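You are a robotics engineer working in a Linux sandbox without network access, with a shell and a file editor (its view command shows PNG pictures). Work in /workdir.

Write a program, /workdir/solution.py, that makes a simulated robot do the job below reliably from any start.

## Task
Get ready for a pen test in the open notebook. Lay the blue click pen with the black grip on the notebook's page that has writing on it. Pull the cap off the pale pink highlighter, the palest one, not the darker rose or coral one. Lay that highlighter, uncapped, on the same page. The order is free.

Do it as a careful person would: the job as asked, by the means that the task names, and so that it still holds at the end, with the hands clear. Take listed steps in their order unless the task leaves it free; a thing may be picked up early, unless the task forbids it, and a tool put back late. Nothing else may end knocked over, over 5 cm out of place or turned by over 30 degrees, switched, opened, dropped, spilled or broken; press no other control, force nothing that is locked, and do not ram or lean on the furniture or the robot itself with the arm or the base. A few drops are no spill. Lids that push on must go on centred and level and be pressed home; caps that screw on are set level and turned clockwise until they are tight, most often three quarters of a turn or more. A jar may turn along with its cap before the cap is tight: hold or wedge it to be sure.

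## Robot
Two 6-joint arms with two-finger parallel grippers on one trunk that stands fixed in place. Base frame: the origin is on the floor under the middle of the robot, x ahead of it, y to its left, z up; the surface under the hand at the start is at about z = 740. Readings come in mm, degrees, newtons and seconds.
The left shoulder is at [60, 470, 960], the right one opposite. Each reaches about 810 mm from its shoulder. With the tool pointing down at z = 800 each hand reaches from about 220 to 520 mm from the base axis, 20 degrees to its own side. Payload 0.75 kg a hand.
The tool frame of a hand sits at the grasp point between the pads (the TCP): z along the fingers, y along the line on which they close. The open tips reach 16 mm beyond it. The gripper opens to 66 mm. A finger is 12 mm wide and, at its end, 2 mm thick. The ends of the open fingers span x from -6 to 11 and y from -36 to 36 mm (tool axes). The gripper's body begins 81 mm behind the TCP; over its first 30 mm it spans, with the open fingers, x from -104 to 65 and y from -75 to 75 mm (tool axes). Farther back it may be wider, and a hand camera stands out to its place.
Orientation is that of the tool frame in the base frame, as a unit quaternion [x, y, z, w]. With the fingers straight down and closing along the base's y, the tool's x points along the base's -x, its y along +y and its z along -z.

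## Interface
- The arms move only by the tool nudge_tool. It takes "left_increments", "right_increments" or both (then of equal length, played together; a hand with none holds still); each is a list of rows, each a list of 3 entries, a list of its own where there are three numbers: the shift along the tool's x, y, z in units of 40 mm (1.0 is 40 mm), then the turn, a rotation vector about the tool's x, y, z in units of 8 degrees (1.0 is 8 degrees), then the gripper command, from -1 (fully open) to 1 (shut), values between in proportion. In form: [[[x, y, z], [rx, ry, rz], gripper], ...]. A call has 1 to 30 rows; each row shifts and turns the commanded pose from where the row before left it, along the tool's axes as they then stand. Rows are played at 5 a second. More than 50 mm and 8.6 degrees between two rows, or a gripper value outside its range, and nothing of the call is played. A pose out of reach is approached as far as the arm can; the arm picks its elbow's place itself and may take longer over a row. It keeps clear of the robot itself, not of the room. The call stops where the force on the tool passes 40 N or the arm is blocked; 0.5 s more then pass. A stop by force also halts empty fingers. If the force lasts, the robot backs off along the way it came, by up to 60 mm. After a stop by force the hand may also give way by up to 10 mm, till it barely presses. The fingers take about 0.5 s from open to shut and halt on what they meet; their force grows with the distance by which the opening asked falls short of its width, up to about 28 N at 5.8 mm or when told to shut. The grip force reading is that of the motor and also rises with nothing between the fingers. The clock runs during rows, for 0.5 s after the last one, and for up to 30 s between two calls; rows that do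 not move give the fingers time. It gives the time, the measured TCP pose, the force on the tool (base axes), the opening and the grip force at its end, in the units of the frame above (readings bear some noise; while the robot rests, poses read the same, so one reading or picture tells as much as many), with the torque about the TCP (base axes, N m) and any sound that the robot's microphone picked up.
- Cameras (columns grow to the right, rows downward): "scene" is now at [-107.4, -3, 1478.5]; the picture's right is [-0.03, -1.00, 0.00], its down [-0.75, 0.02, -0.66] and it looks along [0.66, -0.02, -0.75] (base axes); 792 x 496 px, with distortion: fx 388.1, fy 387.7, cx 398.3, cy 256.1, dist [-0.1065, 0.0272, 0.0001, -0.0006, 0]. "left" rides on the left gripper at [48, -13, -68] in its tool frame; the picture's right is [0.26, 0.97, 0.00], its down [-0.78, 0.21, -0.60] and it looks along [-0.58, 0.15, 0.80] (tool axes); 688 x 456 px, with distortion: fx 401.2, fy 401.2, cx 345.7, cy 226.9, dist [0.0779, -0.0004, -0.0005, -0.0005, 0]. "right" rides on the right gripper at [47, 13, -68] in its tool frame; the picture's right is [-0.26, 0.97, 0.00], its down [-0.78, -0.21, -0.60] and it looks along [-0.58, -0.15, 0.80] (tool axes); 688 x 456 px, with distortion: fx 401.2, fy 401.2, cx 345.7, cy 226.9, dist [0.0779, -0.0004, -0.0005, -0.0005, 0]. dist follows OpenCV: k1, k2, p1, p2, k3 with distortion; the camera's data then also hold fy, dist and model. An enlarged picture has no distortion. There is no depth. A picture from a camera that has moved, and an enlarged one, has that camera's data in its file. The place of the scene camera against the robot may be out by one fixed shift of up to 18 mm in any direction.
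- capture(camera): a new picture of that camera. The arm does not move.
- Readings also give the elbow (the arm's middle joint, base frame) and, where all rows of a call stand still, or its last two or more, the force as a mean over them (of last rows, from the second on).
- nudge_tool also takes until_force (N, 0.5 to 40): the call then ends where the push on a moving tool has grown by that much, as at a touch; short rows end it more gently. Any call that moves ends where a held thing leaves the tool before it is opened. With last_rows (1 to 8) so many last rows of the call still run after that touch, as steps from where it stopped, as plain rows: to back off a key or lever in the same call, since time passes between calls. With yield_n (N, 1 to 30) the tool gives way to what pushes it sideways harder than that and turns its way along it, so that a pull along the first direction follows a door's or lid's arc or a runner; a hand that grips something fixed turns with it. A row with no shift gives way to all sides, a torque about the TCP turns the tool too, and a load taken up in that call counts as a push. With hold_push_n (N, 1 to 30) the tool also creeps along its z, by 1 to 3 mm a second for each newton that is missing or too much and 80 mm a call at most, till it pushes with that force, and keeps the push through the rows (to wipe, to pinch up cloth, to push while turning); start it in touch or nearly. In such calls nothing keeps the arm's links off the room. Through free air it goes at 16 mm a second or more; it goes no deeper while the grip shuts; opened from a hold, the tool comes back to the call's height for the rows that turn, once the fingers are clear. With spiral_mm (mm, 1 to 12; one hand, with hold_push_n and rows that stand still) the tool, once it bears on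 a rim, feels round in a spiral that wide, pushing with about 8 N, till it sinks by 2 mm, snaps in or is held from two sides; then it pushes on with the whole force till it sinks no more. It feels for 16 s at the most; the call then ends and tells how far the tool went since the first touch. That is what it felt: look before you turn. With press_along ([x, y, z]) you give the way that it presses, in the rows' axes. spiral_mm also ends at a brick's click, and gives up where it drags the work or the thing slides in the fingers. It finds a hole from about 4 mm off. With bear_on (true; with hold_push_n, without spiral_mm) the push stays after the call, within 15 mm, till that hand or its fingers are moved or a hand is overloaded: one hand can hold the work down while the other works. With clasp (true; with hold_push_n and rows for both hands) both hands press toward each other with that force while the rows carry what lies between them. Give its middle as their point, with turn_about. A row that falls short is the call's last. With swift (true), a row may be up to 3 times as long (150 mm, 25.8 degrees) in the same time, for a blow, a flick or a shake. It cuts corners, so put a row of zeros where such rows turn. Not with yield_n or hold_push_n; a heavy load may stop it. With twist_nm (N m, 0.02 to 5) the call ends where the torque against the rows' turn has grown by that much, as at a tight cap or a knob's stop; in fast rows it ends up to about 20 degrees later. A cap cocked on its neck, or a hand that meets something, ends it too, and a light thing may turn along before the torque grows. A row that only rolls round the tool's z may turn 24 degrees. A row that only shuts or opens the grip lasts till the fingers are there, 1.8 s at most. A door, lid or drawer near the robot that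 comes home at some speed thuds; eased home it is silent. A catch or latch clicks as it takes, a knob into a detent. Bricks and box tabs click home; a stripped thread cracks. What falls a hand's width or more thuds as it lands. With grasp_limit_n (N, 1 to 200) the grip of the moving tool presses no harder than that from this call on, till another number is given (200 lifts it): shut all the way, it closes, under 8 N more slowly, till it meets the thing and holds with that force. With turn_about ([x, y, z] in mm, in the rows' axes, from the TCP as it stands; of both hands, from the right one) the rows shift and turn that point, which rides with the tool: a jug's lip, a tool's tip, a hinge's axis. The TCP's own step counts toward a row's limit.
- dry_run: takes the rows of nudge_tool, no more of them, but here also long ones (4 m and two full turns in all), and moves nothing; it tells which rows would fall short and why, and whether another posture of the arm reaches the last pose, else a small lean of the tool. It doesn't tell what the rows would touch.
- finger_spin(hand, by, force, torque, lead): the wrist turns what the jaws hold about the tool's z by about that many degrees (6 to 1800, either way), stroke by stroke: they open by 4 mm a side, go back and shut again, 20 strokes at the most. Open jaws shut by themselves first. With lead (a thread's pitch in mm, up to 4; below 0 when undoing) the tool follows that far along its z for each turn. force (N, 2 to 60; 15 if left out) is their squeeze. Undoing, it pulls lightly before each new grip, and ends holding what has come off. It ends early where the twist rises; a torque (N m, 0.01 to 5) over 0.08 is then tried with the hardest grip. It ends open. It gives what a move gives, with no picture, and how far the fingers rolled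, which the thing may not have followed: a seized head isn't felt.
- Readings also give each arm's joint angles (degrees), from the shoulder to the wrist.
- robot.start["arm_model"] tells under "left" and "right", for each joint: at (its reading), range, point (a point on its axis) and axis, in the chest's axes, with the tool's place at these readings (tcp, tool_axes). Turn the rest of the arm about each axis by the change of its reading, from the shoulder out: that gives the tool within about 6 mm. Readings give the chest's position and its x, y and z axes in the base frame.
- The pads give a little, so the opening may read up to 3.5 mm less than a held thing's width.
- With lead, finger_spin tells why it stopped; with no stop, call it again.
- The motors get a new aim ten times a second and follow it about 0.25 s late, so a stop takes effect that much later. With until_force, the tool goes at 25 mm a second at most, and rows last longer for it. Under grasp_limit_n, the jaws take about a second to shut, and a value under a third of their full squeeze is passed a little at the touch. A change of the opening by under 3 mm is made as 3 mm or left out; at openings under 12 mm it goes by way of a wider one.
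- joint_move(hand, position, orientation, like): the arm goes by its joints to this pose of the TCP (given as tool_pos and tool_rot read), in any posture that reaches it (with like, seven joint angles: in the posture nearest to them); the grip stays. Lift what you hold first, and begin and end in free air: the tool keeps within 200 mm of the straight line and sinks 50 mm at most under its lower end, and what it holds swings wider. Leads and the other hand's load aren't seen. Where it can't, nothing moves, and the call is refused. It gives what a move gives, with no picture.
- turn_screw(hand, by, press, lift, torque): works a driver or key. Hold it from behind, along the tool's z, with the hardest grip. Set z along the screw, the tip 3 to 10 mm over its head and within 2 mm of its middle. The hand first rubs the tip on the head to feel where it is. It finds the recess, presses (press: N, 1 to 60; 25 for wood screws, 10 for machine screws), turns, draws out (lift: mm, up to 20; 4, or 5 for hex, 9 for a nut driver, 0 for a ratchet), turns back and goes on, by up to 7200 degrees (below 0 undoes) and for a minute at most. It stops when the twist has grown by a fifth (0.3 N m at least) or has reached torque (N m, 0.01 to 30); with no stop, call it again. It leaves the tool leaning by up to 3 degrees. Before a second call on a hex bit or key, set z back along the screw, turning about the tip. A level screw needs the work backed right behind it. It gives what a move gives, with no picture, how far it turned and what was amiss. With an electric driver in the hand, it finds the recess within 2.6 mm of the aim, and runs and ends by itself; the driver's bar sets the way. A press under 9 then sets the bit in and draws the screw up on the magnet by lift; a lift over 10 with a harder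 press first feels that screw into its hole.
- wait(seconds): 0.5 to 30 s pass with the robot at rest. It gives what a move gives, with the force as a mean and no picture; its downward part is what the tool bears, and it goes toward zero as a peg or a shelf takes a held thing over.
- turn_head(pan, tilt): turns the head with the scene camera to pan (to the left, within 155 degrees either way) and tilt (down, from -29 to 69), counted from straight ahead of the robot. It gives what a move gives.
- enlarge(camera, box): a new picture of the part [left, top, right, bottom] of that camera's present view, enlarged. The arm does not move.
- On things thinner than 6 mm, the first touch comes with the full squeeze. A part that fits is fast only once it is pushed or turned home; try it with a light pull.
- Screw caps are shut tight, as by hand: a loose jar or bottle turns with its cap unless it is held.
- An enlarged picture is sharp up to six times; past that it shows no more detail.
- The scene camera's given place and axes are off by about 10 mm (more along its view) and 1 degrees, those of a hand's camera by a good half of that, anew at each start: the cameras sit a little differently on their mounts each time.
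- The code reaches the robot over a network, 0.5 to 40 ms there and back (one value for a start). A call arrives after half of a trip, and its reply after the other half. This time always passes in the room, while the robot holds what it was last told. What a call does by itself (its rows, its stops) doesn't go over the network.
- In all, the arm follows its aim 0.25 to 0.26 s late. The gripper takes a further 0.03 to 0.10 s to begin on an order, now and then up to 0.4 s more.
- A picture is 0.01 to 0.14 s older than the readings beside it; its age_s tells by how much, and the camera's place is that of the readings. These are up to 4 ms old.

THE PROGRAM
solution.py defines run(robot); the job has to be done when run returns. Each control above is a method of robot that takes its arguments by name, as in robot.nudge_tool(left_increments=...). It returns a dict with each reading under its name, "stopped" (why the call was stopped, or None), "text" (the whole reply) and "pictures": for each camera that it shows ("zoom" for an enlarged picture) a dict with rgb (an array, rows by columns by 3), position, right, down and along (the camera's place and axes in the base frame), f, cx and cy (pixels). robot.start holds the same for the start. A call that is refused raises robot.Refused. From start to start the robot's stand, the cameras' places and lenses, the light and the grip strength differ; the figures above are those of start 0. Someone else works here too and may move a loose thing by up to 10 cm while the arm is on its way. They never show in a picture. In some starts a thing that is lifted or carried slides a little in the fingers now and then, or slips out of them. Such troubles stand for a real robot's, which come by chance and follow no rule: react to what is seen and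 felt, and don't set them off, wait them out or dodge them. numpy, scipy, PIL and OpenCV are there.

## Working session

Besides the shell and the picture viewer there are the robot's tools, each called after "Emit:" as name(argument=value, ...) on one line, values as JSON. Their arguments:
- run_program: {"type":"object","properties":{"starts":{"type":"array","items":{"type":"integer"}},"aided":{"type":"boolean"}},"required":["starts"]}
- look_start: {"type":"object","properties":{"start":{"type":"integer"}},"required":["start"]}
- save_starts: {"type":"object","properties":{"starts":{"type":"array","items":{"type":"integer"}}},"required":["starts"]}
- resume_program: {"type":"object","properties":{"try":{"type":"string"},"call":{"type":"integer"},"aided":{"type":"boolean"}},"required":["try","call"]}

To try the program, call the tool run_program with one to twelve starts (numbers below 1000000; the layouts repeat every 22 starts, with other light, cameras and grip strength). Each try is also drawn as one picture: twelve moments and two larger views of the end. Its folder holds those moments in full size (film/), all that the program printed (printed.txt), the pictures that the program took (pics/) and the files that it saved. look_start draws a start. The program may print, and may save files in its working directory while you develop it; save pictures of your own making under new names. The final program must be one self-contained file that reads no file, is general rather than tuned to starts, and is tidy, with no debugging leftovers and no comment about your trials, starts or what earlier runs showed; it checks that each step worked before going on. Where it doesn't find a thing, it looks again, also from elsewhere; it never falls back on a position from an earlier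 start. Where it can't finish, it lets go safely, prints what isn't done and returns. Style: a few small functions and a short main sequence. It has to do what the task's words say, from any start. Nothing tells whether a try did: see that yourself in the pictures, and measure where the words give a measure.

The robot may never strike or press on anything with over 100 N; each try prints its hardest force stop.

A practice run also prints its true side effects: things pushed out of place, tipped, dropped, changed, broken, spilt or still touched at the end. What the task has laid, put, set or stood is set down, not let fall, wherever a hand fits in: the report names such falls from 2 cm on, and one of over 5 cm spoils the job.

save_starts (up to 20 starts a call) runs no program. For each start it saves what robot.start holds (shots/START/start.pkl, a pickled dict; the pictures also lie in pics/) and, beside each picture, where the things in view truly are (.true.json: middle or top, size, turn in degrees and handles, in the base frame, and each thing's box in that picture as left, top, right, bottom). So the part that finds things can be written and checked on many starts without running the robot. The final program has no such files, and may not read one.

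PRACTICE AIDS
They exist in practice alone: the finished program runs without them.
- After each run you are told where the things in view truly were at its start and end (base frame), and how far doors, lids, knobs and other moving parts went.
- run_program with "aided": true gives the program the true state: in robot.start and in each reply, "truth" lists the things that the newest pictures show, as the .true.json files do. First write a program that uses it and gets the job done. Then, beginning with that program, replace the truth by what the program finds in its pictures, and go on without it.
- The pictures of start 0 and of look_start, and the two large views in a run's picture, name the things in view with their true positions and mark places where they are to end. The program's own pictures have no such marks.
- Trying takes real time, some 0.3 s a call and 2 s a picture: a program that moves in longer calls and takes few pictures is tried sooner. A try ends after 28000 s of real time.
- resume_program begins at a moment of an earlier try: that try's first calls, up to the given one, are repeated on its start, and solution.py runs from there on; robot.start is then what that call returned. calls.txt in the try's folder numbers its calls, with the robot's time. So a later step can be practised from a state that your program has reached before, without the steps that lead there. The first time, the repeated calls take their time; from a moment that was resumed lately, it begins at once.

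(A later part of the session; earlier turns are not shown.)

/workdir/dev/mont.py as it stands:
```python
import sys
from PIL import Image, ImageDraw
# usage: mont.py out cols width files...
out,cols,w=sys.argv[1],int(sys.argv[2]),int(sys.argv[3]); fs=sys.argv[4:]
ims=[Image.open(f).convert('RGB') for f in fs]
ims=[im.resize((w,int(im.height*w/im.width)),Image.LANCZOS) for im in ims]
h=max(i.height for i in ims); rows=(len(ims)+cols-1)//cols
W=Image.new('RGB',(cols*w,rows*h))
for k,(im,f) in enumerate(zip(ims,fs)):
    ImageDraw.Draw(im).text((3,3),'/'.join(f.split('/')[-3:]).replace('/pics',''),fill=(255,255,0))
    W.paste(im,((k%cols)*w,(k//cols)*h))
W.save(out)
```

```bash
cd /workdir && cat dev/shim.py dev/harness.py dev/plans.py dev/brief.py; ls; ls tries 2>/dev/null | tail
```

```text
# ---- development logging
np.set_printoptions(precision=1, suppress=True, linewidth=250)
def _log(*a):
    import re
    with open('log.txt','a') as f: f.write(re.sub(r'np\.float\d+|array','',' '.join(str(x) for x in a))+'\n')
_note=Arm.note
def _n(self,r):
    goal=self.aim.copy(); t=_note(self,r)
    _log(f" t={r['time']} {self.name[0]} {goal} err {self.pose()-goal} F {self.read('contact_force')} w {self.read('grip_width')} {t or ''} {r.get('sound') or ''}")
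    if t: _log('TEXT',r['text'][:500])
    return t
Arm.note=_n
def _wrap(name,f):
    def g(*a,**k):
        r=f(*a,**k)
        def s(x):
            if isinstance(x,tuple): return '('+' '.join(s(y) for y in x)+')'
            return str(np.round(x,2)) if isinstance(x,(float,np.floating)) else str(x)
        _log(name,getattr(a[0],'name','') if not isinstance(a[0],dict) else getattr(a[1],'__name__',''),s(r)); return r
    return g
for _k in ('look_at','grip','match_near','camera_error','pull_apart'): globals()[_k]=_wrap(_k.upper(),globals()[_k])
Job.survey=_wrap('SURVEY',Job.survey); Arm.touch_down=_wrap('TOUCH',Arm.touch_down)


# ---- development harness: rearranges things first, and emulates slips and stale surveys
_grip=grip
def grip(arm,rod,lead):
    r=_grip(arm,rod,lead)
    if rod.name=='highlighter':
        p=arm.picture(); yaw=arm.pose()[3]
        v=log_colours(p,level_grid(arm.pose()[:2],yaw,arm.pose()[2]+5,np.arange(30,-45,-.25),np.arange(20,-20,-.25)))
        _grip.n=getattr(_grip,'n',0)+1
        cv2.imwrite(f'grip{_grip.n}_{arm.name}.png',np.uint8(np.clip(np.exp(v)-8,0,255))[...,::-1])
    return r
class Proxy:
    def __init__(s,robot): s.r=robot; s.start=robot.start; s.drop=None
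    def __getattr__(s,k): return getattr(s.r,k)
    def nudge_tool(s,**k):
        if s.drop: s.drop(k)
        s.start=s.r.nudge_tool(**k); return s.start
def rearrange(px,moves):
    job=Job(px)
    for arm in job.arms: arm.park(); arm.calibrate_camera()
    for name,hand,d,yaw in moves:
        rod=getattr(job.survey(),name); arm=getattr(job,hand)
        r,lead=grip(arm,look_at(arm,rod,False),0.)
        carry(arm,lead,r.middle+d,yaw,0.); release(arm)
    _log('REARRANGED ')
def dropper(px,which):
    """which: {n-th long holding move: (hand, share of rows after which the fingers open)}"""
    n=[0]
    def drop(k):
        for h in('left','right'):
            rows=k.get(h+'_increments')
            if rows and len(rows)>=5 and rows[0][2]==1 and 5<px.start[h+'_grip_width']<15:
                n[0]+=1
                if n[0] in which:
                    i=int(which[n[0]]*(len(rows)-4))
                    for row in rows[i:i+3]: row[2]=0.3
                    _log('DROP ',n[0],h)
    px.drop=drop
def stale(offsets):
    sv=Job.survey; n=[0]
    def survey(s):
        d=sv(s); n[0]+=1
        if n[0] in offsets:
            name,off,dy=offsets[n[0]]; r=getattr(d,name); d=d._replace(**{name:r._replace(middle=r.middle+off,yaw=r.yaw+dy)}); _log('STALE ',name)
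        return d
    Job.survey=survey
_run=run
def run(robot):
    px=Proxy(robot); key=round(float(robot.start['left_tool_pos'][0]),1); plan=PLANS.get(key,{})
    _log('PLAN ',key,plan)
    if 'moves' in plan: rearrange(px,plan['moves'])
    if 'drops' in plan: dropper(px,plan['drops'])
    if 'stale' in plan: stale(plan['stale'])
    _run(px)
PLANS={371.3:{'moves':[('highlighter','left',(-30,90),-50.),('pen','left',(-15,70),-30.)]},
398.5:{'moves':[('highlighter','right',(-10,30),90.)]},
328.2:{'drops':{2:.5,6:.5}},
382.6:{'drops':{8:0.}},
381.0:{'drops':{11:.85}},
378.4:{'drops':{2:.9}},
327.9:{'stale':{1:('pen',(60,-70),25),3:('highlighter',(-30,80),-20)}},
327.7:{'stale':{1:('pen',(25,25),10),3:('highlighter',(30,-30),12)}}}
import sys,re
# condensed log: touch-down steps collapsed to height/Fz
out=[];steps=[];prev=None
for l in open(f'runs/{sys.argv[1]}/log.txt'):
    m=re.match(r' t=(\S+) (\w) \[(.*?)\] err \[(.*?)\] F \[(.*?)\] w (\S+) ?(.*)',l)
    if m:
        a,e,F=[[float(v) for v in x.split()] for x in m.groups()[2:5]]
        if prev and prev[0]==m[2] and abs(abs(a[2]-prev[1])-2.75)<.3 and not m[7].strip(): steps.append(f'{a[2]+e[2]-740:.1f}/{F[2]:.0f}')
        else:
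            if steps: out.append('    steps '+' '.join(steps[-9:])); steps=[]
            if a[2]<839 or m[7].strip(): out.append(f"{m[1]} {m[2]} {a[0]:.0f},{a[1]:.0f},{a[2]-740:.0f} y{a[3]:.0f} e {e[0]:.0f},{e[1]:.0f},{e[2]:.0f} F {F[0]:.0f},{F[1]:.0f},{F[2]:.0f} w{m[6]} {m[7][:110]}")
        prev=(m[2],a[2])
    elif re.match('[A-Z_]{4,} ',l) and not l.startswith(('TEXT','MATCH_NEAR written')):
        if steps: out.append('    steps '+' '.join(steps[-9:])); steps=[]
        out.append(re.sub(r'\s+',' ',l))
print('\n'.join(out))
dev
pics
runs
shots
solution.py
start0
summ.py
```

```bash
cd /workdir && cat dev/main.py dev/shim.py dev/harness.py dev/plans.py > solution.py && ls runs | tail -20
```

```text
011_start4
011_start5
011_start7
011_start8
011_start9
012_start10
012_start11
012_start12
012_start14
012_start8
012_start9
013_start11
014_start22
014_start23
014_start24
014_start25
014_start26
014_start27
014_start28
014_start29
```

Emit:
run_program(starts=[22,23,25,29])

```text
start 22: the program ran to its end; ended at 404 s after 397 calls; force stops 0; side effects: none; picture: runs/015_start22/film.png
truly, at the start (base frame, mm): blue wave pen middle [365.0, 1.0, 745.0], turned -90.0 degrees; notebook's left page top [554.0, -50.0, 753.0], turned -81.0 degrees; pale pink highlighter middle [408.0, 100.0, 745.0], turned -90.0 degrees; pale pink highlighter cap middle [351.0, 100.0, 745.0], turned -90.0 degrees; red felt pen cap middle [577.0, -386.0, 861.0], turned 78.0 degrees; brown felt pen cap middle [588.0, -377.0, 861.0], turned -12.0 degrees; raised right page middle [605.0, -177.0, 786.0], its own corners [[493.0, -133.0, 753.0], [514.0, -258.0, 802.0], [716.0, -227.0, 802.0], [698.0, -101.0, 753.0]], 96% lying open; coral felt pen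 cap middle [545.0, 105.0, 746.0], turned -87.0 degrees; blue wave pen clip middle [409.0, 6.0, 747.0], turned to -0.0 degrees (shut 0.0, open 12.0); rose highlighter cap middle [541.0, 86.0, 746.0], turned -83.0 degrees; blue wave pen button middle [434.0, 0.0, 744.0], slid to -0.0 (shut 0.0, open 5.0); white postcard middle [550.0, 300.0, 740.0], turned -84.0 degrees; blue felt pen cap middle [568.0, -436.0, 861.0], turned 79.0 degrees; clear gel pen button middle [597.0, -425.0, 870.0], slid to -0.0 (shut 0.0, open 5.0); notebook cover middle [606.0, -193.0, 742.0], turned to 180.0 degrees (shut 0.0, open 180.0); grey felt pen cap middle [568.0, -450.0, 861.0], turned 167.0 degrees
truly, at the end (base frame, mm): blue wave pen middle [561.0, -29.0, 758.0], turned 96.0 degrees; notebook's left page top [554.0, -49.0, 753.0], turned -81.0 degrees; pale pink highlighter middle [566.0, -82.0, 759.0], turned -79.0 degrees; pale pink highlighter cap middle [331.0, 81.0, 745.0], turned -179.0 degrees; white postcard middle [550.0, 300.0, 740.0], turned -84.0 degrees; red felt pen cap middle [577.0, -386.0, 861.0], turned 78.0 degrees; brown felt pen cap middle [588.0, -377.0, 861.0], turned -12.0 degrees; blue felt pen cap middle [568.0, -436.0, 861.0], turned 79.0 degrees; grey felt pen cap middle [568.0, -450.0, 861.0], turned 167.0 degrees; blossom pen pouch middle [580.0, -410.0, 800.0]; clear gel pen middle [595.0, -406.0, 804.0], turned 94.0 degrees; white and orange pen middle [593.0, -418.0, 804.0], turned 106.0 degrees; black ballpoint pen middle [588.0, -429.0, 805.0], turned 89.0 degrees; coral felt pen cap middle [545.0, 105.0, 746.0], turned -87.0 degrees; pink postcard middle [540.0, 480.0, 740.0], turned -95.0 degrees; raised right page middle [605.0, -177.0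, 784.0], its own corners [[493.0, -132.0, 753.0], [514.0, -258.0, 798.0], [716.0, -227.0, 798.0], [698.0, -100.0, 753.0]], 96% lying open
truly, parts that move: blue wave pen clip turns from 0 (shut) to 12 (open) degrees: -0 at the start, -0 to -0 on the way, -0 at the end; blue wave pen button slides from 0 (shut) to 5 (open) mm: -0 at the start, -0 to -0 on the way, -0 at the end; clear gel pen button slides from 0 (shut) to 5 (open) mm: -0 at the start, -0 to -0 on the way, -0 at the end; notebook cover turns from 0 (shut) to 180 (open) degrees: 180 at the start, 180 to 180 on the way, 180 at the end; brown gel pen tip slides from 0 (shut) to 4 (open) mm: -0 at the start, -0 to -0 on the way, -0 at the end; brown gel pen clip turns from 0 (shut) to 12 (open) degrees: -0 at the start, -0 to -0 on the way, -0 at the end; brown gel pen button slides from 0 (shut) to 5 (open) mm: -0 at the start, -0 to -0 on the way, -0 at the end; binding strip turns from 20 (shut) to 179 (open) degrees: 54 at the start, 53.7 to 54 on the way, 53.7 at the end
Done.

start 23: the program ran to its end; ended at 338 s after 338 calls; force stops 0; side effects: none; picture: runs/015_start23/film.png
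truly, at the start (base frame, mm): blue wave pen middle [314.0, -49.0, 745.0], turned -90.0 degrees; notebook's left page top [504.0, -100.0, 753.0], turned -81.0 degrees; pale pink highlighter middle [358.0, 50.0, 745.0], turned -90.0 degrees; coral felt pen cap middle [495.0, 55.0, 746.0], turned -87.0 degrees; rose highlighter cap middle [491.0, 36.0, 746.0], turned -83.0 degrees; pale pink highlighter cap middle [301.0, 50.0, 745.0], turned -90.0 degrees; white postcard middle [500.0, 250.0, 740.0], turned -84.0 degrees; blue wave pen clip middle [359.0, -43.0, 747.0], turned to -0.0 degrees (shut 0.0, open 12.0); brown gel pen middle [530.0, 13.0, 745.0], turned -81.0 degrees; coral felt pen middle [551.0, 58.0, 745.0], turned -87.0 degrees; rose highlighter middle [547.0, 43.0, 745.0], turned -83.0 degrees; blue wave pen button middle [384.0, -50.0, 744.0], slid to -0.0 (shut 0.0, open 5.0); raised right page middle [555.0, -227.0, 786.0], its own corners [[443.0, -183.0, 753.0], [464.0, -308.0, 802.0], [666.0, -277.0, 802.0], [648.0, -151.0, 753.0]], 96% lying open; brown gel pen button middle [599.0, 25.0, 744.0], slid to -0.0 (shut 0.0, open 5.0); eraser middle [640.0, 160.0, 746.0], turned -20.0 degrees; brown felt pen cap middle [538.0, -427.0, 861.0], turned -12.0 degrees
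truly, at the end (base frame, mm): blue wave pen middle [510.0, -78.0, 758.0], turned -80.0 degrees; notebook's left page top [504.0, -100.0, 753.0], turned -81.0 degrees; pale pink highlighter middle [510.0, -124.0, 759.0], turned -80.0 degrees; pale pink highlighter cap middle [329.0, -132.0, 745.0], turned 0.0 degrees; white postcard middle [500.0, 250.0, 740.0], turned -84.0 degrees; red felt pen cap middle [527.0, -436.0, 861.0], turned 78.0 degrees; pink postcard middle [490.0, 430.0, 740.0], turned -95.0 degrees; brown felt pen cap middle [538.0, -427.0, 861.0], turned -12.0 degrees; raised right page middle [555.0, -227.0, 785.0], its own corners [[443.0, -183.0, 753.0], [464.0, -309.0, 800.0], [666.0, -277.0, 800.0], [648.0, -151.0, 753.0]], 96% lying open; notebook cover middle [556.0, -243.0, 742.0], turned to 180.0 degrees (shut 0.0, open 180.0); blue felt pen cap middle [517.0, -486.0, 861.0], turned 79.0 degrees; blossom pen pouch middle [530.0, -460.0, 800.0]; yellow highlighter cap middle [529.0, -493.0, 861.0], turned -103.0 degrees; coral felt pen cap middle [495.0, 55.0, 746.0], turned -87.0 degrees; blossom notebook middle [534.0, -96.0, 747.0], turned -81.0 degrees; rose highlighter cap middle [491.0, 36.0, 746.0], turned -83.0 degrees
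truly, parts that move: blue wave pen clip turns from 0 (shut) to 12 (open) degrees: -0 at the start, -0 to -0 on the way, -0 at the end; blue wave pen button slides from 0 (shut) to 5 (open) mm: -0 at the start, -0 to -0 on the way, -0 at the end; brown gel pen button slides from 0 (shut) to 5 (open) mm: -0 at the start, -0 to -0 on the way, -0 at the end; notebook cover turns from 0 (shut) to 180 (open) degrees: 180 at the start, 180 to 180 on the way, 180 at the end; brown gel pen tip slides from 0 (shut) to 4 (open) mm: -0 at the start, -0 to -0 on the way, -0 at the end; brown gel pen clip turns from 0 (shut) to 12 (open) degrees: -0 at the start, -0 to -0 on the way, -0 at the end; binding strip turns from 20 (shut) to 179 (open) degrees: 54.5 at the start, 54.5 to 54.5 on the way, 54.5 at the end
Done.

start 25: the program ran to its end; ended at 227 s after 222 calls; force stops 0; side effects: none; picture: runs/015_start25/film.png
truly, at the start (base frame, mm): blue wave pen middle [365.0, 1.0, 745.0], turned -90.0 degrees; notebook's left page top [554.0, -50.0, 753.0], turned -81.0 degrees; pale pink highlighter middle [408.0, 100.0, 745.0], turned -90.0 degrees; blue wave pen clip middle [409.0, 6.0, 747.0], turned to -0.0 degrees (shut 0.0, open 12.0); blue wave pen button middle [434.0, 0.0, 744.0], slid to -0.0 (shut 0.0, open 5.0); pale pink highlighter cap middle [351.0, 100.0, 745.0], turned -90.0 degrees; raised right page middle [605.0, -177.0, 786.0], its own corners [[493.0, -133.0, 753.0], [514.0, -258.0, 802.0], [716.0, -227.0, 802.0], [698.0, -101.0, 753.0]], 96% lying open; blossom notebook middle [584.0, -46.0, 747.0], turned -81.0 degrees; coral felt pen cap middle [545.0, 105.0, 746.0], turned -87.0 degrees; rose highlighter cap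 middle [541.0, 86.0, 746.0], turned -83.0 degrees; brown gel pen tip middle [521.0, 54.0, 746.0], slid to -0.0 (shut 0.0, open 4.0); notebook cover middle [606.0, -193.0, 742.0], turned to 180.0 degrees (shut 0.0, open 180.0); white postcard middle [550.0, 300.0, 740.0], turned -84.0 degrees; brown gel pen middle [580.0, 63.0, 745.0], turned -81.0 degrees; brown felt pen cap middle [588.0, -377.0, 861.0], turned -12.0 degrees; red felt pen cap middle [577.0, -386.0, 861.0], turned 78.0 degrees
truly, at the end (base frame, mm): blue wave pen middle [561.0, -30.0, 758.0], turned -83.0 degrees; notebook's left page top [554.0, -48.0, 753.0], turned -81.0 degrees; pale pink highlighter middle [574.0, -76.0, 759.0], turned 97.0 degrees; pale pink highlighter cap middle [343.0, 69.0, 745.0], turned -178.0 degrees; white postcard middle [550.0, 300.0, 740.0], turned -84.0 degrees; red felt pen cap middle [577.0, -386.0, 861.0], turned 78.0 degrees; brown felt pen cap middle [588.0, -377.0, 861.0], turned -12.0 degrees; blue felt pen cap middle [568.0, -436.0, 861.0], turned 79.0 degrees; blossom pen pouch middle [580.0, -410.0, 800.0]; clear gel pen button middle [597.0, -425.0, 870.0], slid to -0.0 (shut 0.0, open 5.0); white and orange pen middle [593.0, -418.0, 804.0], turned 106.0 degrees; black ballpoint pen middle [588.0, -429.0, 805.0], turned 89.0 degrees; coral felt pen cap middle [545.0, 105.0, 746.0], turned -87.0 degrees; raised right page middle [605.0, -175.0, 785.0], its own corners [[493.0, -130.0, 753.0], [514.0, -257.0, 800.0], [716.0, -226.0, 800.0], [698.0, -99.0, 753.0]], 96% lying open; pink postcard middle [540.0, 480.0, 740.0], turned -95.0 degrees; rose highlighter cap middle [541.0, 86.0, 746.0], turned -83.0 degrees
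truly, parts that move: blue wave pen clip turns from 0 (shut) to 12 (open) degrees: -0 at the start, -0 to -0 on the way, -0 at the end; blue wave pen button slides from 0 (shut) to 5 (open) mm: -0 at the start, -0 to -0 on the way, -0 at the end; brown gel pen tip slides from 0 (shut) to 4 (open) mm: -0 at the start, -0 to -0 on the way, -0 at the end; notebook cover turns from 0 (shut) to 180 (open) degrees: 180 at the start, 180 to 180 on the way, 180 at the end; clear gel pen button slides from 0 (shut) to 5 (open) mm: -0 at the start, -0 to -0 on the way, -0 at the end; brown gel pen clip turns from 0 (shut) to 12 (open) degrees: -0 at the start, -0 to -0 on the way, -0 at the end; brown gel pen button slides from 0 (shut) to 5 (open) mm: -0 at the start, -0 to -0 on the way, -0 at the end
uncap the highlighter and lay it on the page: the highlighter slipped out of a hand
Done.

start 29: the program ran to its end; ended at 192 s after 187 calls; force stops 0; side effects: none; picture: runs/015_start29/film.png
truly, at the start (base frame, mm): blue wave pen middle [314.0, -49.0, 745.0], turned -90.0 degrees; notebook's left page top [504.0, -100.0, 753.0], turned -81.0 degrees; pale pink highlighter middle [358.0, 50.0, 745.0], turned -90.0 degrees; pale pink highlighter cap middle [301.0, 50.0, 745.0], turned -90.0 degrees; blue wave pen clip middle [359.0, -43.0, 747.0], turned to -0.0 degrees (shut 0.0, open 12.0); blue wave pen button middle [384.0, -50.0, 744.0], slid to -0.0 (shut 0.0, open 5.0); coral felt pen cap middle [495.0, 55.0, 746.0], turned -87.0 degrees; rose highlighter cap middle [491.0, 36.0, 746.0], turned -83.0 degrees; brown gel pen tip middle [471.0, 4.0, 746.0], slid to -0.0 (shut 0.0, open 4.0); raised right page middle [555.0, -227.0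, 786.0], its own corners [[443.0, -183.0, 753.0], [464.0, -308.0, 802.0], [666.0, -277.0, 802.0], [648.0, -151.0, 753.0]], 96% lying open; white postcard middle [500.0, 250.0, 740.0], turned -84.0 degrees; blossom notebook middle [534.0, -96.0, 747.0], turned -81.0 degrees; brown gel pen middle [530.0, 13.0, 745.0], turned -81.0 degrees; coral felt pen middle [551.0, 58.0, 745.0], turned -87.0 degrees; rose highlighter middle [547.0, 43.0, 745.0], turned -83.0 degrees; brown gel pen clip middle [566.0, 15.0, 748.0], turned to -0.0 degrees (shut 0.0, open 12.0)
truly, at the end (base frame, mm): blue wave pen middle [489.0, -82.0, 758.0], turned -82.0 degrees; notebook's left page top [504.0, -100.0, 753.0], turned -81.0 degrees; pale pink highlighter middle [497.0, -137.0, 759.0], turned 90.0 degrees; white postcard middle [500.0, 250.0, 740.0], turned -84.0 degrees; pale pink highlighter cap middle [345.0, 86.0, 745.0], turned 170.0 degrees; pink postcard middle [490.0, 430.0, 740.0], turned -95.0 degrees; raised right page middle [555.0, -227.0, 785.0], its own corners [[443.0, -183.0, 753.0], [464.0, -309.0, 800.0], [666.0, -277.0, 800.0], [648.0, -151.0, 753.0]], 96% lying open; notebook cover middle [556.0, -243.0, 742.0], turned to 180.0 degrees (shut 0.0, open 180.0); blossom pen pouch middle [530.0, -460.0, 800.0]; coral felt pen cap middle [495.0, 55.0, 746.0], turned -87.0 degrees; blossom notebook middle [534.0, -96.0, 747.0], turned -81.0 degrees; rose highlighter cap middle [491.0, 36.0, 746.0], turned -83.0 degrees; blue wave pen clip middle [532.0, -70.0, 757.0], turned to -0.0 degrees (shut 0.0, open 12.0); lilac puffy sticker middle [465.0, 558.0, 741.0], turned -90.0 degrees; blue wave pen button middle [558.0, -74.0, 758.0], slid to -0.0 (shut 0.0, open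 5.0); brown gel pen tip middle [471.0, 4.0, 746.0], slid to -0.0 (shut 0.0, open 4.0)
truly, parts that move: blue wave pen clip turns from 0 (shut) to 12 (open) degrees: -0 at the start, -0 to -0 on the way, -0 at the end; blue wave pen button slides from 0 (shut) to 5 (open) mm: -0 at the start, -0 to -0 on the way, -0 at the end; brown gel pen tip slides from 0 (shut) to 4 (open) mm: -0 at the start, -0 to -0 on the way, -0 at the end; brown gel pen clip turns from 0 (shut) to 12 (open) degrees: -0 at the start, -0 to -0 on the way, -0 at the end; notebook cover turns from 0 (shut) to 180 (open) degrees: 180 at the start, 180 to 180 on the way, 180 at the end; clear gel pen clip turns from 0 (shut) to 12 (open) degrees: -0 at the start, -0 to -0 on the way, -0 at the end; brown gel pen button slides from 0 (shut) to 5 (open) mm: -0 at the start, -0 to -0 on the way, -0 at the end
Done.
```

```bash
cd /workdir && for s in 25 23; do echo == $s; python3 dev/brief.py 015_start$s | grep -E 'SURVEY|GRIP|DROP|PULL|REARR|STALE|MATCH_NEAR' | cut -c1-260; done; ls runs/015_start25
```

```text
== 25
MATCH_NEAR pen_junction (1.0 [357. -19.] -2.0) 
MATCH_NEAR highlighter_end (0.99 [325. 83.] -1.0) 
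MATCH_NEAR highlighter_end (0.97 [476. 81.8] 180.0) 
SURVEY ((0.98 [592.7 -65.4] 9.0) (pen [369. -19.4] -2.0 138.0 0.0) (highlighter [400.5 82.4] -0.45 150.99 0.0) [321. -24.]) 
MATCH_NEAR pen_junction (0.97 [358.1 1. ] -3.0) 
MATCH_NEAR pen_junction (1.0 [357. -20.] 0.0) 
MATCH_NEAR highlighter_end (0.99 [325. 83.] -1.0) 
MATCH_NEAR highlighter_end (0.97 [476. 81.8] 180.0) 
SURVEY ((0.98 [592.7 -65.4] 9.0) (pen [369. -20.] 0.0 138.0 0.0) (highlighter [400.5 82.4] -0.45 150.99 0.0) [322. -24.]) 
MATCH_NEAR pen_junction (0.97 [358.1 1. ] -3.0) 
MATCH_NEAR pen_junction (0.77 [359.4 1.5] -4.0) 
MATCH_NEAR pen_junction (0.73 [356.1 1.9] -5.0) 
GRIP right ((pen [367.5 3.2] 0.0 138.0 0.0) -1.36) 
MATCH_NEAR pen_junction (0.97 [559.6 -28.9] 7.0) 
MATCH_NEAR highlighter_end (0.99 [324. 106.] -1.0) 
MATCH_NEAR highlighter_end (0.96 [475. 105.8] 180.0) 
SURVEY ((0.97 [591.1 -40.4] 9.0) (pen [571.5 -27.4] 7.0 138.0 13.0) (highlighter [399.5 105.9] -0.07 150.98 0.0) [340. -15.]) 
MATCH_NEAR highlighter_end (0.99 [333.5 102. ] -0.07) 
MATCH_NEAR highlighter_end (0.83 [335.5 100. ] -0.07) 
GRIP left ((highlighter [406.5 99.9] -0.07 142.0 0.0) 50.53) 
MATCH_NEAR highlighter_end (0.98 [354.2 -79.5] 88.0) 
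MATCH_NEAR highlighter_end (0.98 [352.4 -80.9] 88.0) 
GRIP right ((highlighter [351.3 -9.8] -90.0 142.0 0.0) 49.63) 
DROP 8 right 
MATCH_NEAR pen_junction (0.97 [559.5 -27.7] 6.0) 
MATCH_NEAR highlighter_end (0.99 [ 342. -101.] 90.0) 
MATCH_NEAR highlighter_end (0.97 [343.1 29. ] 269.0) 
SURVEY ((0.97 [591.1 -40.4] 9.0) (pen [571.5 -26.4] 6.0 138.0 13.0) (highlighter [342.5 -36. ] 89.52 129.99 0.0) [340. -43.]) 
MATCH_NEAR highlighter_end (0.98 [ 350. -101.5] 86.52) 
MATCH_NEAR highlighter_end (0.98 [ 348.1 -103.1] 85.52) 
GRIP right ((highlighter [346.7 -37.8] 89.52 129.99 0.0) -2.33) 
MATCH_NEAR pen_junction (0.96 [563.7 -29.2] 6.0) 
MATCH_NEAR highlighter_end (0.96 [648.3 -70.1] 188.0) 
SURVEY ((0.97 [595.2 -42. ] 9.0) (pen [575.7 -28. ] 6.0 138.0 13.0) (highlighter [586.4 -78.8] -172.0 125.0 13.0) [340. -43.]) 
== 23
MATCH_NEAR pen_junction (1.0 [299. -66.] 0.0) 
MATCH_NEAR highlighter_end (0.98 [416. 35.] 180.0) 
MATCH_NEAR highlighter_end (0.97 [267. 36.4] 359.0) 
SURVEY ((0.95 [ 533.9 -109.9] 9.0) (pen [311. -66.] 0.0 138.0 0.0) (highlighter [341.5 35.7] -0.55 148.99 0.0) [340. -15.]) 
MATCH_NEAR highlighter_end (0.99 [285.3 48.7] -5.55) 
MATCH_NEAR highlighter_end (0.95 [287.9 52.9] -3.55) 
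MATCH_NEAR highlighter_end (0.97 [282.8 54.8] -3.55) 
GRIP right ((highlighter [356.7 52.6] -0.55 148.99 0.0) 0.07) 
REARRANGED 
MATCH_NEAR pen_junction (1.0 [299. -66.] 0.0) 
MATCH_NEAR highlighter_end (0.98 [339. -14.] 90.0) 
MATCH_NEAR highlighter_end (0.97 [339.3 131. ] 269.0) 
SURVEY ((0.95 [ 533.9 -109.9] 9.0) (pen [311. -66.] 0.0 138.0 0.0) (highlighter [339.2 58.5] 89.86 145.0 0.0) [360. -34.]) 
MATCH_NEAR pen_junction (0.99 [310.8 -54.8] -4.0) 
MATCH_NEAR pen_junction (0.87 [321. -46.6] -4.0) 
MATCH_NEAR pen_junction (0.88 [320.3 -47.1] -4.0) 
MATCH_NEAR pen_junction (0.83 [311. -47.2] -3.0) 
GRIP right ((pen [322.8 -46.5] 0.0 138.0 0.0) 0.53) 
MATCH_NEAR pen_junction (0.97 [513.6 -76. ] 10.0) 
MATCH_NEAR highlighter_end (0.99 [351. 150.] 269.0) 
MATCH_NEAR highlighter_end (0.98 [351.1 6. ] 451.0) 
SURVEY ((0.93 [545.2 -91.1] 9.0) (pen [525.4 -73.9] 10.0 138.0 13.0) (highlighter [351.1 78. ] 90.06 143.94 0.0) [340. -43.]) 
MATCH_NEAR highlighter_end (0.99 [350. 141.] -89.94) 
MATCH_NEAR highlighter_end (0.98 [351. 142.] -89.94) 
GRIP left ((highlighter [351.1 71. ] 90.06 142.0 0.0) 50.42) 
MATCH_NEAR highlighter_end (0.98 [ 333.7 -118.7] 87.0) 
MATCH_NEAR highlighter_end (0.96 [ 334.2 -120.1] 87.0) 
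MATCH_NEAR highlighter_end (0.93 [ 335.9 -115.9] 87.0) 
GRIP right ((highlighter [334.3 -44.6] -90.0 142.0 0.0) 51.04) 
PULL_APART None 
MATCH_NEAR pen_junction (0.97 [513.5 -76.2] 11.0) 
MATCH_NEAR highlighter_end (0.98 [339. -64.] 90.0) 
MATCH_NEAR highlighter_end (0.76 [339.1 67. ] 269.0) 
SURVEY ((0.93 [545.2 -91.1] 9.0) (pen [525.3 -73.9] 11.0 138.0 13.0) (highlighter [339.1 1.5] 89.95 131.0 0.0) [340. -8.]) 
MATCH_NEAR highlighter_end (0.96 [331.1 -61.7] 87.95) 
MATCH_NEAR highlighter_end (0.96 [332.5 -60.1] 87.95) 
GRIP right ((highlighter [331.6 5.7] 89.95 131.0 0.0) -1.6) 
MATCH_NEAR pen_junction (0.97 [505.5 -71.6] 10.0) 
MATCH_NEAR highlighter_end (0.97 [ 576.3 -106.8] 191.0) 
SURVEY ((0.93 [538.1 -86.5] 9.0) (pen [517.3 -69.5] 10.0 138.0 13.0) (highlighter [ 514.9 -118.7] 11.0 125.0 13.0) [340. -4.]) 
calls.txt
film
film.png
grip1_left.png
grip2_right.png
grip3_right.png
log.txt
pics
printed.txt
solution.py
```

View /workdir/runs/015_start23/film.png

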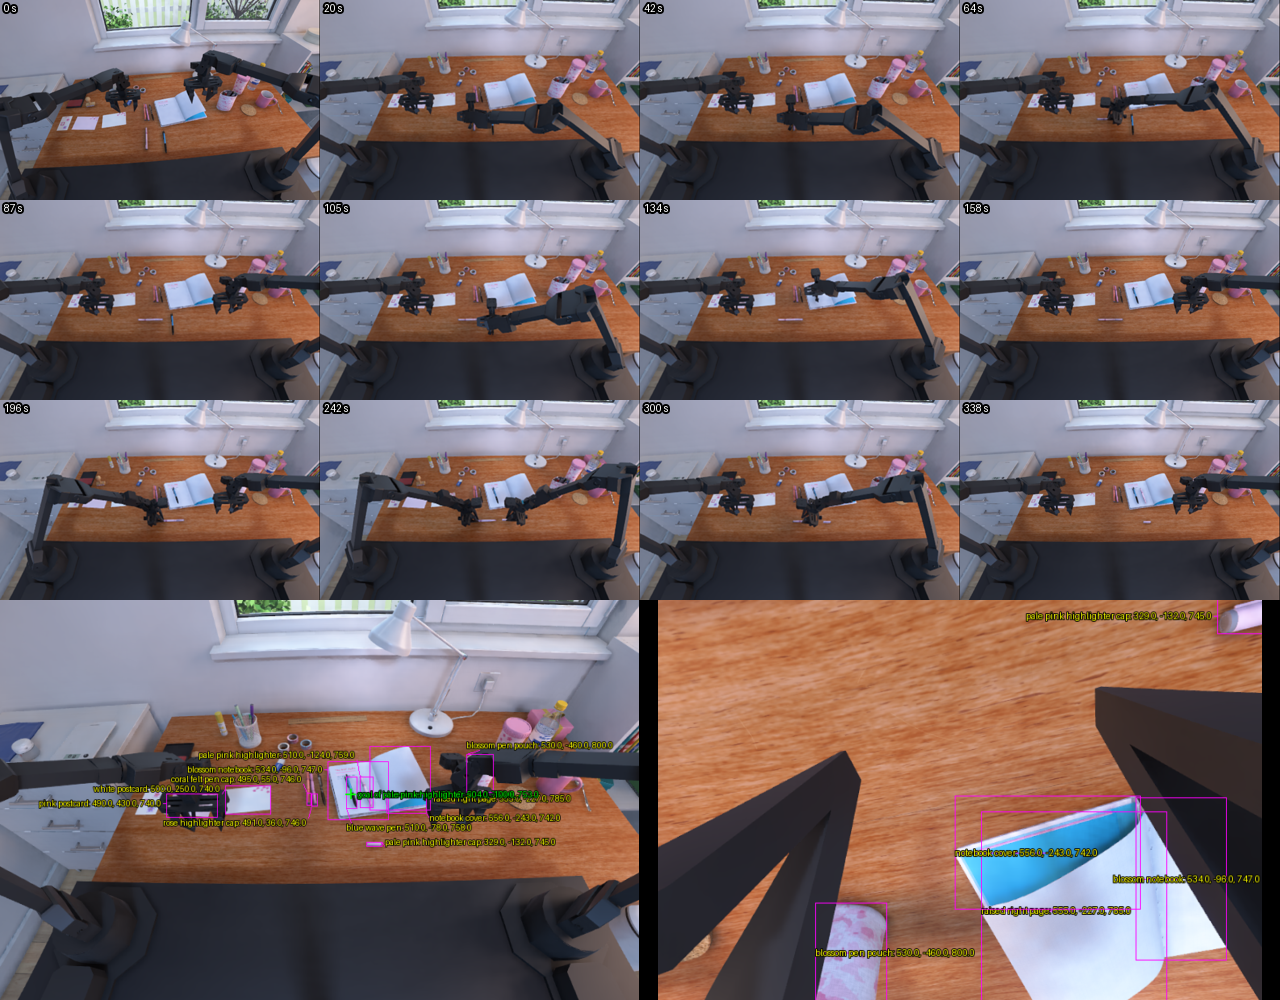

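```bash
cd /workdir && python3 dev/mont.py /tmp/g.png 8 160 runs/015_start2[2359]/grip*.png; ls runs/015_start2[2359]/grip*.png; ls runs/015_start25/pics | head -50; cat dev/t9.py; sed -n 1,40p dev/pp.py
```

```text
runs/015_start22/grip1_left.png
runs/015_start22/grip2_left.png
runs/015_start22/grip3_right.png
runs/015_start22/grip4_right.png
runs/015_start23/grip1_right.png
runs/015_start23/grip2_left.png
runs/015_start23/grip3_right.png
runs/015_start23/grip4_right.png
runs/015_start25/grip1_left.png
runs/015_start25/grip2_right.png
runs/015_start25/grip3_right.png
runs/015_start29/grip1_left.png
runs/015_start29/grip2_right.png
000_left.json
000_left.png
000_right.json
000_right.png
000_scene.json
000_scene.png
004_left.json
004_left.png
009_right.json
009_right.png
011_scene.json
011_scene.png
012_zoom.json
012_zoom.png
015_right.json
015_right.png
021_scene.json
021_scene.png
022_zoom.json
022_zoom.png
025_right.json
025_right.png
027_right.json
027_right.png
045_right.json
045_right.png
100_scene.json
100_scene.png
101_zoom.json
101_zoom.png
104_left.json
104_left.png
106_left.json
106_left.png
123_left.json
123_left.png
147_right.json
147_right.png
149_right.json
149_right.png
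165_right.json
165_right.png
195_scene.json
195_scene.png
196_zoom.json
196_zoom.png
198_right.json
198_right.png
201_right.json
201_right.png
# survey detection on all saved zoom pictures
import sys,glob; sys.path.insert(0,'dev')
from pp import pic
from multiprocessing import Pool
exec(open('dev/main.py').read())
cv2.setNumThreads(1)
np.set_printoptions(precision=0,suppress=True,linewidth=200)
def one(f):
    r=f.split('/')[1]; n=f.split('/')[-1][:-4]; p=pic(r,n); pg=find_page(p)
    o=f'{r[:3]}s{r[9:]} {n} '+(f'pg {pg.score:.2f} ' if pg else 'pg None ')
    for name in TEMPLATES:
        sc=best_match(p,TEMPLATES[name],DESK+5,*WORK_AREA,np.arange(0,360,6.)).score
        rod=find_rod(name,p,pg)
        o+=f'| {sc:.2f} '
        if rod:
            o+=f'{rod.middle} y{rod.yaw:.0f} L{rod.length:.0f} '
            if rod.height: o+=f'page{axes(pg.yaw)@(rod.middle-pg.spot)} {lies_on(pg,rod)}'
    return o
fs=sorted(sum([glob.glob(a) for a in sys.argv[1:]],[]))
with Pool(8) as P: print('\n'.join(P.map(one,fs)))
import json,cv2,numpy as np
def pic(run,n):
    d=json.load(open(f'runs/{run}/pics/{n}.json')); d={k:(np.array(v) if isinstance(v,list) else v) for k,v in d.items()}
    d['rgb']=cv2.imread(f'runs/{run}/pics/{n}.png')[...,::-1].copy(); return d
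```

View /tmp/g.png

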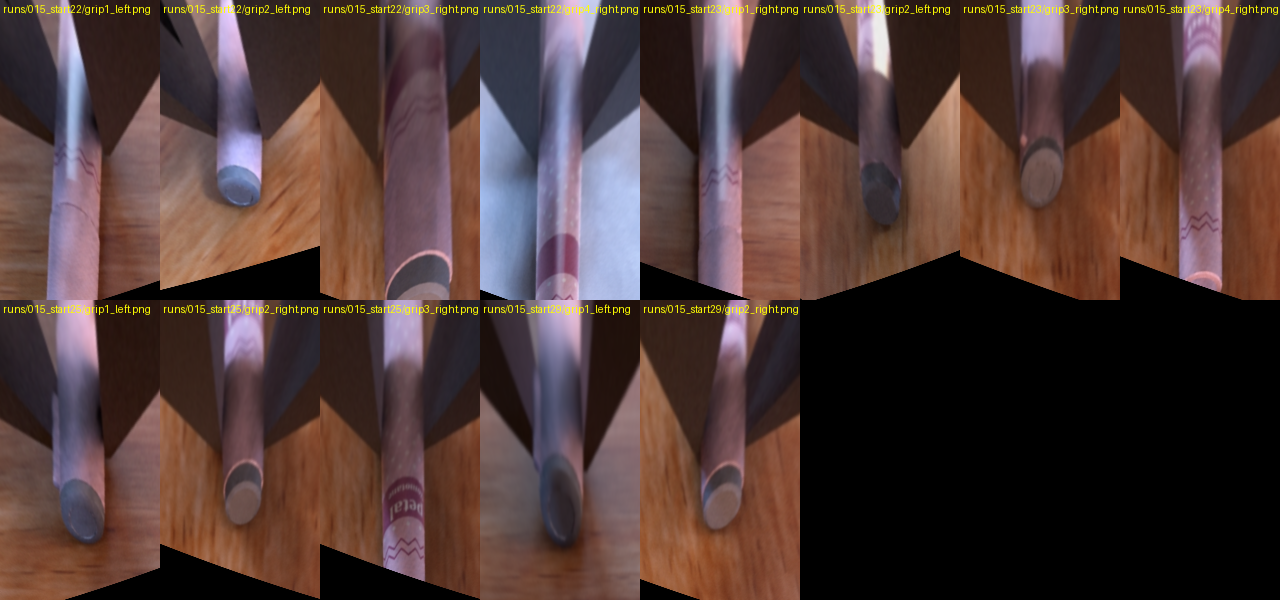

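```bash
cd /workdir && python3 dev/brief.py 015_start22 | sed -n '/REARR/,$p' | cut -c1-230
```

```text
REARRANGED 
CAMERA_ERROR None 
CAMERA_ERROR [-1.7 -6.4 -3.3] 
CAMERA_ERROR [ 1.4 -0.1 3.6] 
MATCH_NEAR pen_junction (0.99 [347.7 52.1] 332.0) 
MATCH_NEAR highlighter_end (0.96 [413.8 123.2] 130.0) 
MATCH_NEAR highlighter_end (0.96 [322.5 235.8] 309.0) 
SURVEY ((0.98 [597.4 -62.9] 9.0) (pen [358.3 46.5] 332.0 138.0 0.0) (highlighter [368.1 179.5] -50.93 144.98 0.0) [323. -37.]) 
109.5 l 286,85,70 y-28 e -2,9,-6 F -5,12,4 w66.0  
MATCH_NEAR pen_junction (0.94 [336.1 67.6] 328.0) 
LOOK_AT left (pen [348.5 65.7] 332.0 138.0 0.0) 
111.0 l 316,83,21 y-32 e 1,2,-2 F 0,-2,5 w66.0  
MATCH_NEAR pen_junction (0.85 [337. 71.8] 328.0) 
LOOK_AT left (pen [348.5 67.6] 332.0 138.0 0.0) 
112.4 l 348,68,21 y-32 e -3,7,-5 F -7,9,7 w30.0  
113.1 l 351,61,21 y-32 e -1,6,-5 F -6,12,6 w30.0  
    steps 12.1/6 8.8/7 7.6/7 5.4/6 2.6/6 0.2/7 0.2/12 0.1/8 0.2/4
TOUCH left 740.17 
122.3 l 348,62,7 y-32 e 2,7,-7 F -3,6,6 w8.3  
GRIP left ((pen [348.5 67.6] 332.0 138.0 0.0) -0.83) 
123.8 l 348,62,54 y-32 e -2,8,-22 F 7,-10,-11 w8.3  
127.1 l 323,-38,44 y-94 e -1,6,-9 F -12,14,6 w8.3  
128.2 l 323,-38,23 y-94 e -2,6,-7 F -6,9,6 w8.3  
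129.0 l 325,-44,23 y-94 e 1,8,-8 F -11,15,5 w8.3  
129.7 l 322,-46,23 y-94 e 0,8,-8 F -6,10,5 w8.3  
    steps 10.6/7 7.3/8 5.6/7 4.0/9 3.4/10 3.4/12 3.3/9 3.3/6 3.3/2
TOUCH left 743.36 
    steps 3.4/0 3.4/-2 3.3/-3 3.4/-5 3.7/-7 3.6/-7 3.9/-10 4.1/-11
144.8 l 325,-45,35 y-94 e -4,11,-30 F 4,-6,-10 w30.4  
MATCH_NEAR pen_junction (0.99 [324. -38.] 270.0) 
MATCH_NEAR highlighter_end (0.96 [413.8 123.2] 130.0) 
MATCH_NEAR highlighter_end (0.96 [322.5 235.8] 309.0) 
SURVEY ((0.98 [597.4 -62.9] 9.0) (pen [324. -50.] 270.0 138.0 0.0) (highlighter [368.1 179.5] -50.93 144.98 0.0) [340. 13.]) 
161.8 r 324,-108,70 y90 e -3,-3,-4 F -9,-8,4 w66.0  
MATCH_NEAR pen_junction (0.98 [322.5 -15.8] 266.0) 
LOOK_AT right (pen [315.9 -28. ] 270.0 138.0 0.0) 
MATCH_NEAR pen_junction (0.99 [324. -38.] 270.0) 
MATCH_NEAR highlighter_end (0.96 [413.8 123.2] 130.0) 
MATCH_NEAR highlighter_end (0.96 [322.5 235.8] 309.0) 
SURVEY ((0.98 [597.4 -62.9] 9.0) (pen [324. -50.] 270.0 138.0 0.0) (highlighter [368.1 179.5] -50.93 144.98 0.0) [340. 13.]) 
177.8 r 324,-108,70 y86 e -2,-4,-4 F -9,-7,5 w66.0  
MATCH_NEAR pen_junction (0.98 [323.1 -16.9] 267.0) 
LOOK_AT right (pen [318.1 -29. ] 270.0 138.0 0.0) 
179.7 r 318,-42,21 y87 e -2,-5,-4 F -6,-9,7 w66.0  
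MATCH_NEAR pen_junction (0.95 [321.1 -17.1] 268.0) 
LOOK_AT right (pen [320.1 -28.9] 270.0 138.0 0.0) 
180.9 r 320,-29,21 y88 e 0,-4,-4 F -9,-11,5 w30.1  
181.6 r 320,-24,21 y88 e -1,-4,-5 F -8,-11,6 w30.1  
    steps 13.5/7 11.4/7 8.4/7 6.0/7 3.5/8 2.2/8 2.1/13 2.1/8 2.0/3
TOUCH right 742.06 
190.2 r 323,-26,10 y88 e -1,-3,-7 F -2,-0,3 w9.2  
GRIP right ((pen [320.1 -28.9] 270.0 138.0 0.0) 0.15) 
191.7 r 323,-26,56 y88 e -2,-6,-23 F 7,8,-10 w9.1  
195.8 r 568,-26,46 y7 e -2,-2,-10 F -20,-22,4 w9.1  
196.5 r 568,-26,38 y7 e -1,-2,-8 F -8,-9,5 w9.1  
197.2 r 570,-24,38 y7 e -2,-2,-11 F -21,-23,4 w9.1  
    steps 17.7/5 15.3/6 15.2/8 15.3/9 15.1/10 15.0/12 15.0/8 15.0/5 15.0/2
TOUCH right 741.96 
    steps 15.0/-2 15.0/-2 15.1/-4 15.1/-4 15.1/-6 15.1/-4 15.1/-7 15.4/-7 15.5/-8
215.6 r 570,-23,50 y7 e -6,-7,-34 F 10,12,-7 w30.4  
MATCH_NEAR pen_junction (0.95 [579.2 -23.8] 187.0) 
MATCH_NEAR highlighter_end (0.96 [409.9 144. ] 129.0) 
MATCH_NEAR highlighter_end (0.96 [318.7 256.7] 309.0) 
SURVEY ((0.97 [594. -41.9] 9.0) (pen [567.3 -25.3] 187.0 138.0 13.0) (highlighter [364.3 200.3] -51.0 145.0 0.0) [340. -15.]) 
227.9 l 276,310,70 y-55 e -2,1,-6 F 8,-7,-2 w66.0  
MATCH_NEAR highlighter_end (0.89 [319.6 249.1] -52.0) 
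LOOK_AT left (highlighter [365.3 194.7] -51.0 142.0 0.0) 
229.5 l 305,269,21 y-52 e -4,7,-5 F -8,8,7 w66.0  
MATCH_NEAR highlighter_end (0.87 [321.8 253.3] -52.0) 
LOOK_AT left (highlighter [366.8 198.5] -51.0 142.0 0.0) 
231.2 l 335,238,21 y-52 e -3,5,-4 F -9,7,7 w29.8  
232.4 l 338,233,21 y-52 e -2,5,-5 F -8,5,5 w29.8  
    steps 14.6/8 11.4/7 9.4/7 7.5/7 4.7/7 2.8/11 2.8/16 2.7/11 2.7/0
TOUCH left 742.77 
240.1 l 338,235,47 y-52 e -6,7,-17 F 0,-1,-12 w29.8  
241.4 l 306,273,24 y-52 e -3,2,-10 F 10,-8,-7 w65.6  
MATCH_NEAR highlighter_end (0.86 [319.5 255.4] -52.0) 
LOOK_AT left (highlighter [364.6 200.6] -51.0 142.0 0.0) 
243.0 l 332,240,24 y-52 e -3,5,-4 F -10,6,8 w29.6  
243.8 l 336,235,24 y-52 e -3,4,-5 F -4,6,7 w29.6  
    steps 14.3/8 11.6/9 9.4/6 7.4/8 5.6/7 2.6/10 2.7/19 2.6/8 2.6/2
TOUCH left 742.68 
253.8 l 336,237,10 y-52 e -3,3,-7 F -0,-1,0 w10.6  
GRIP left ((highlighter [364.6 200.6] -51.0 142.0 0.0) 50.64) 
255.4 l 336,237,57 y-52 e -7,8,-17 F -2,-0,-12 w10.6  
258.7 l 340,36,47 y-91 e 1,7,-7 F -11,12,5 w10.6  
259.8 l 340,36,26 y-91 e -2,6,-7 F -8,10,7 w10.6  
260.5 l 342,29,26 y-91 e -0,7,-7 F -10,12,6 w10.6  
    steps 16.3/8 14.3/8 11.1/7 8.6/7 7.6/10 6.7/11 5.9/12 5.8/8 5.8/4
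TOUCH left 745.86 
271.8 r 340,-156,72 y88 e -2,-4,-5 F -11,-6,3 w63.4  
MATCH_NEAR highlighter_end (0.95 [345.7 -49.8] 92.0) 
LOOK_AT right (highlighter [349.6 20.9] -90.0 142.0 0.0) 
273.9 r 350,-75,23 y92 e -4,-6,-6 F -8,-9,5 w63.4  
MATCH_NEAR highlighter_end (0.67 [341.5 -45.2] 91.0) 
LOOK_AT right (highlighter [342.1 25.8] -90.0 142.0 0.0) 
275.7 r 342,-25,23 y91 e -3,-6,-8 F -8,-11,6 w29.8  
276.4 r 345,-19,23 y91 e 1,-8,-8 F -11,-15,7 w29.8  
277.1 r 341,-17,23 y91 e 5,-10,-8 F -7,-14,8 w29.8  
277.9 r 338,-16,23 y91 e 9,-10,-8 F 3,-8,4 w29.8  
    steps 11.4/10 9.0/10 7.4/13 5.6/12 1.9/16 1.8/18 1.8/12 1.9/7 2.0/2
TOUCH right 741.81 
289.4 r 330,-20,5 y91 e 11,-6,-3 F -1,-8,5 w9.4  
GRIP right ((highlighter [342.1 25.8] -90.0 142.0 0.0) 51.22) 
290.5 l 342,29,34 y-91 e -3,11,-29 F 8,-6,-13 w10.0  
290.5 r 330,-20,25 y91 e 5,-11,-21 F 11,6,-9 w9.2  
292.0 l 342,44,34 y-91 e -4,7,-24 F 10,-12,-10 w10.0  
292.0 r 330,-35,25 y91 e -3,-8,-22 F 9,11,-10 w9.2  
293.5 l 342,59,34 y-91 e -5,7,-24 F 11,-12,-9 w10.0  
293.5 r 330,-50,25 y91 e -4,-6,-22 F 9,11,-10 w9.1  
295.1 l 342,74,34 y-91 e -4,6,-22 F 10,-11,-10 w10.0  
295.1 r 330,-65,25 y91 e -5,-6,-21 F 8,11,-10 w9.1  
PULL_APART None 
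295.8 l 342,74,32 y-91 e -4,6,-19 F 8,-8,-8 w10.0  
    steps 11.6/2 11.1/5 9.1/5 5.9/6 4.8/5 3.6/10 2.7/12 2.6/6 2.6/1
TOUCH left 742.7 
    steps 2.5/1 2.6/-2 2.6/-5 2.8/-7 2.7/-10 2.7/-10 3.0/-13 6.3/-12
313.6 l 338,78,28 y-91 e -6,9,-22 F 3,-3,-10 w29.9  
322.3 r 330,-65,56 y91 e -4,-6,-22 F 5,7,-9 w9.1  
326.4 r 534,-78,46 y10 e -4,-4,-11 F -13,-14,5 w9.1  
327.1 r 534,-78,38 y10 e -4,-6,-12 F -12,-12,6 w9.1  
327.8 r 538,-71,38 y10 e -2,-7,-10 F -12,-15,5 w9.1  
    steps 22.6/5 20.1/4 19.3/5 16.3/6 15.1/7 15.2/8 15.0/12 15.0/7 15.1/3
TOUCH right 741.98 
    steps 15.1/1 14.9/-1 15.0/-1 15.0/-2 15.0/-4 15.0/-6 15.1/-6 15.1/-8 15.0/-11
345.7 r 535,-71,46 y10 e -5,-8,-30 F -0,-1,0 w30.1  
MATCH_NEAR pen_junction (0.96 [580.1 -22.7] 187.0) 
MATCH_NEAR highlighter_end (0.96 [598.8 -69.4] 189.0) 
SURVEY ((0.97 [593.1 -41.2] 9.0) (pen [568.2 -24.2] 187.0 138.0 13.0) (highlighter [537.1 -79.2] -171.0 125.0 13.0) [340. -26.]) 
357.2 r 406,-100,85 y10 e -4,-7,-7 F -7,-10,4 w66.0  
MATCH_NEAR highlighter_end (0.82 [484.2 -93.6] 9.0) 
LOOK_AT right (highlighter [545.9 -83.9] -171.0 125.0 13.0) 
358.9 r 460,-98,36 y9 e -5,-7,-7 F -9,-10,5 w66.0  
MATCH_NEAR highlighter_end (0.75 [483.4 -94.8] 12.0) 
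LOOK_AT right (highlighter [545.6 -86.6] -171.0 125.0 13.0) 
361.3 r 546,-87,36 y12 e -5,-5,-8 F -13,-14,4 w29.6  
362.0 r 551,-81,36 y12 e -5,-5,-8 F -14,-14,4 w29.6  
    steps 15.4/8 15.5/6 15.1/8 15.1/11 15.1/12 15.0/10 15.0/5 14.9/4 15.0/3
TOUCH right 742.07 
373.3 r 551,-81,25 y12 e -3,-3,-10 F 1,2,1 w9.4  
GRIP right ((highlighter [545.6 -86.6] -171.0 125.0 13.0) -3.01) 
374.6 r 551,-81,56 y12 e -6,-8,-30 F 14,15,-10 w9.2  
375.7 r 587,-77,46 y12 e -6,-5,-10 F -18,-17,4 w9.2  
376.4 r 587,-77,38 y12 e -6,-6,-9 F -15,-14,6 w9.2  
377.1 r 593,-72,38 y12 e -5,-6,-9 F -18,-18,4 w9.2  
    steps 20.8/6 18.4/5 15.4/9 15.3/8 15.2/11 15.2/13 15.3/7 15.3/6 15.3/4
TOUCH right 742.17 
    steps 15.3/1 15.3/-2 15.1/-4 15.4/-4 15.5/-6 15.5/-5 15.6/-5 15.5/-7 15.6/-8
397.3 r 591,-72,47 y12 e -6,-8,-31 F 1,-0,0 w30.4  
MATCH_NEAR pen_junction (0.95 [588. -30.7] 186.0) 
MATCH_NEAR highlighter_end (0.95 [646.1 -74.8] 192.0) 
SURVEY ((0.97 [601.9 -48.3] 9.0) (pen [576.1 -32. ] 186.0 138.0 13.0) (highlighter [584.9 -87.8] -168.0 125.0 13.0) [340. -38.]) 
```

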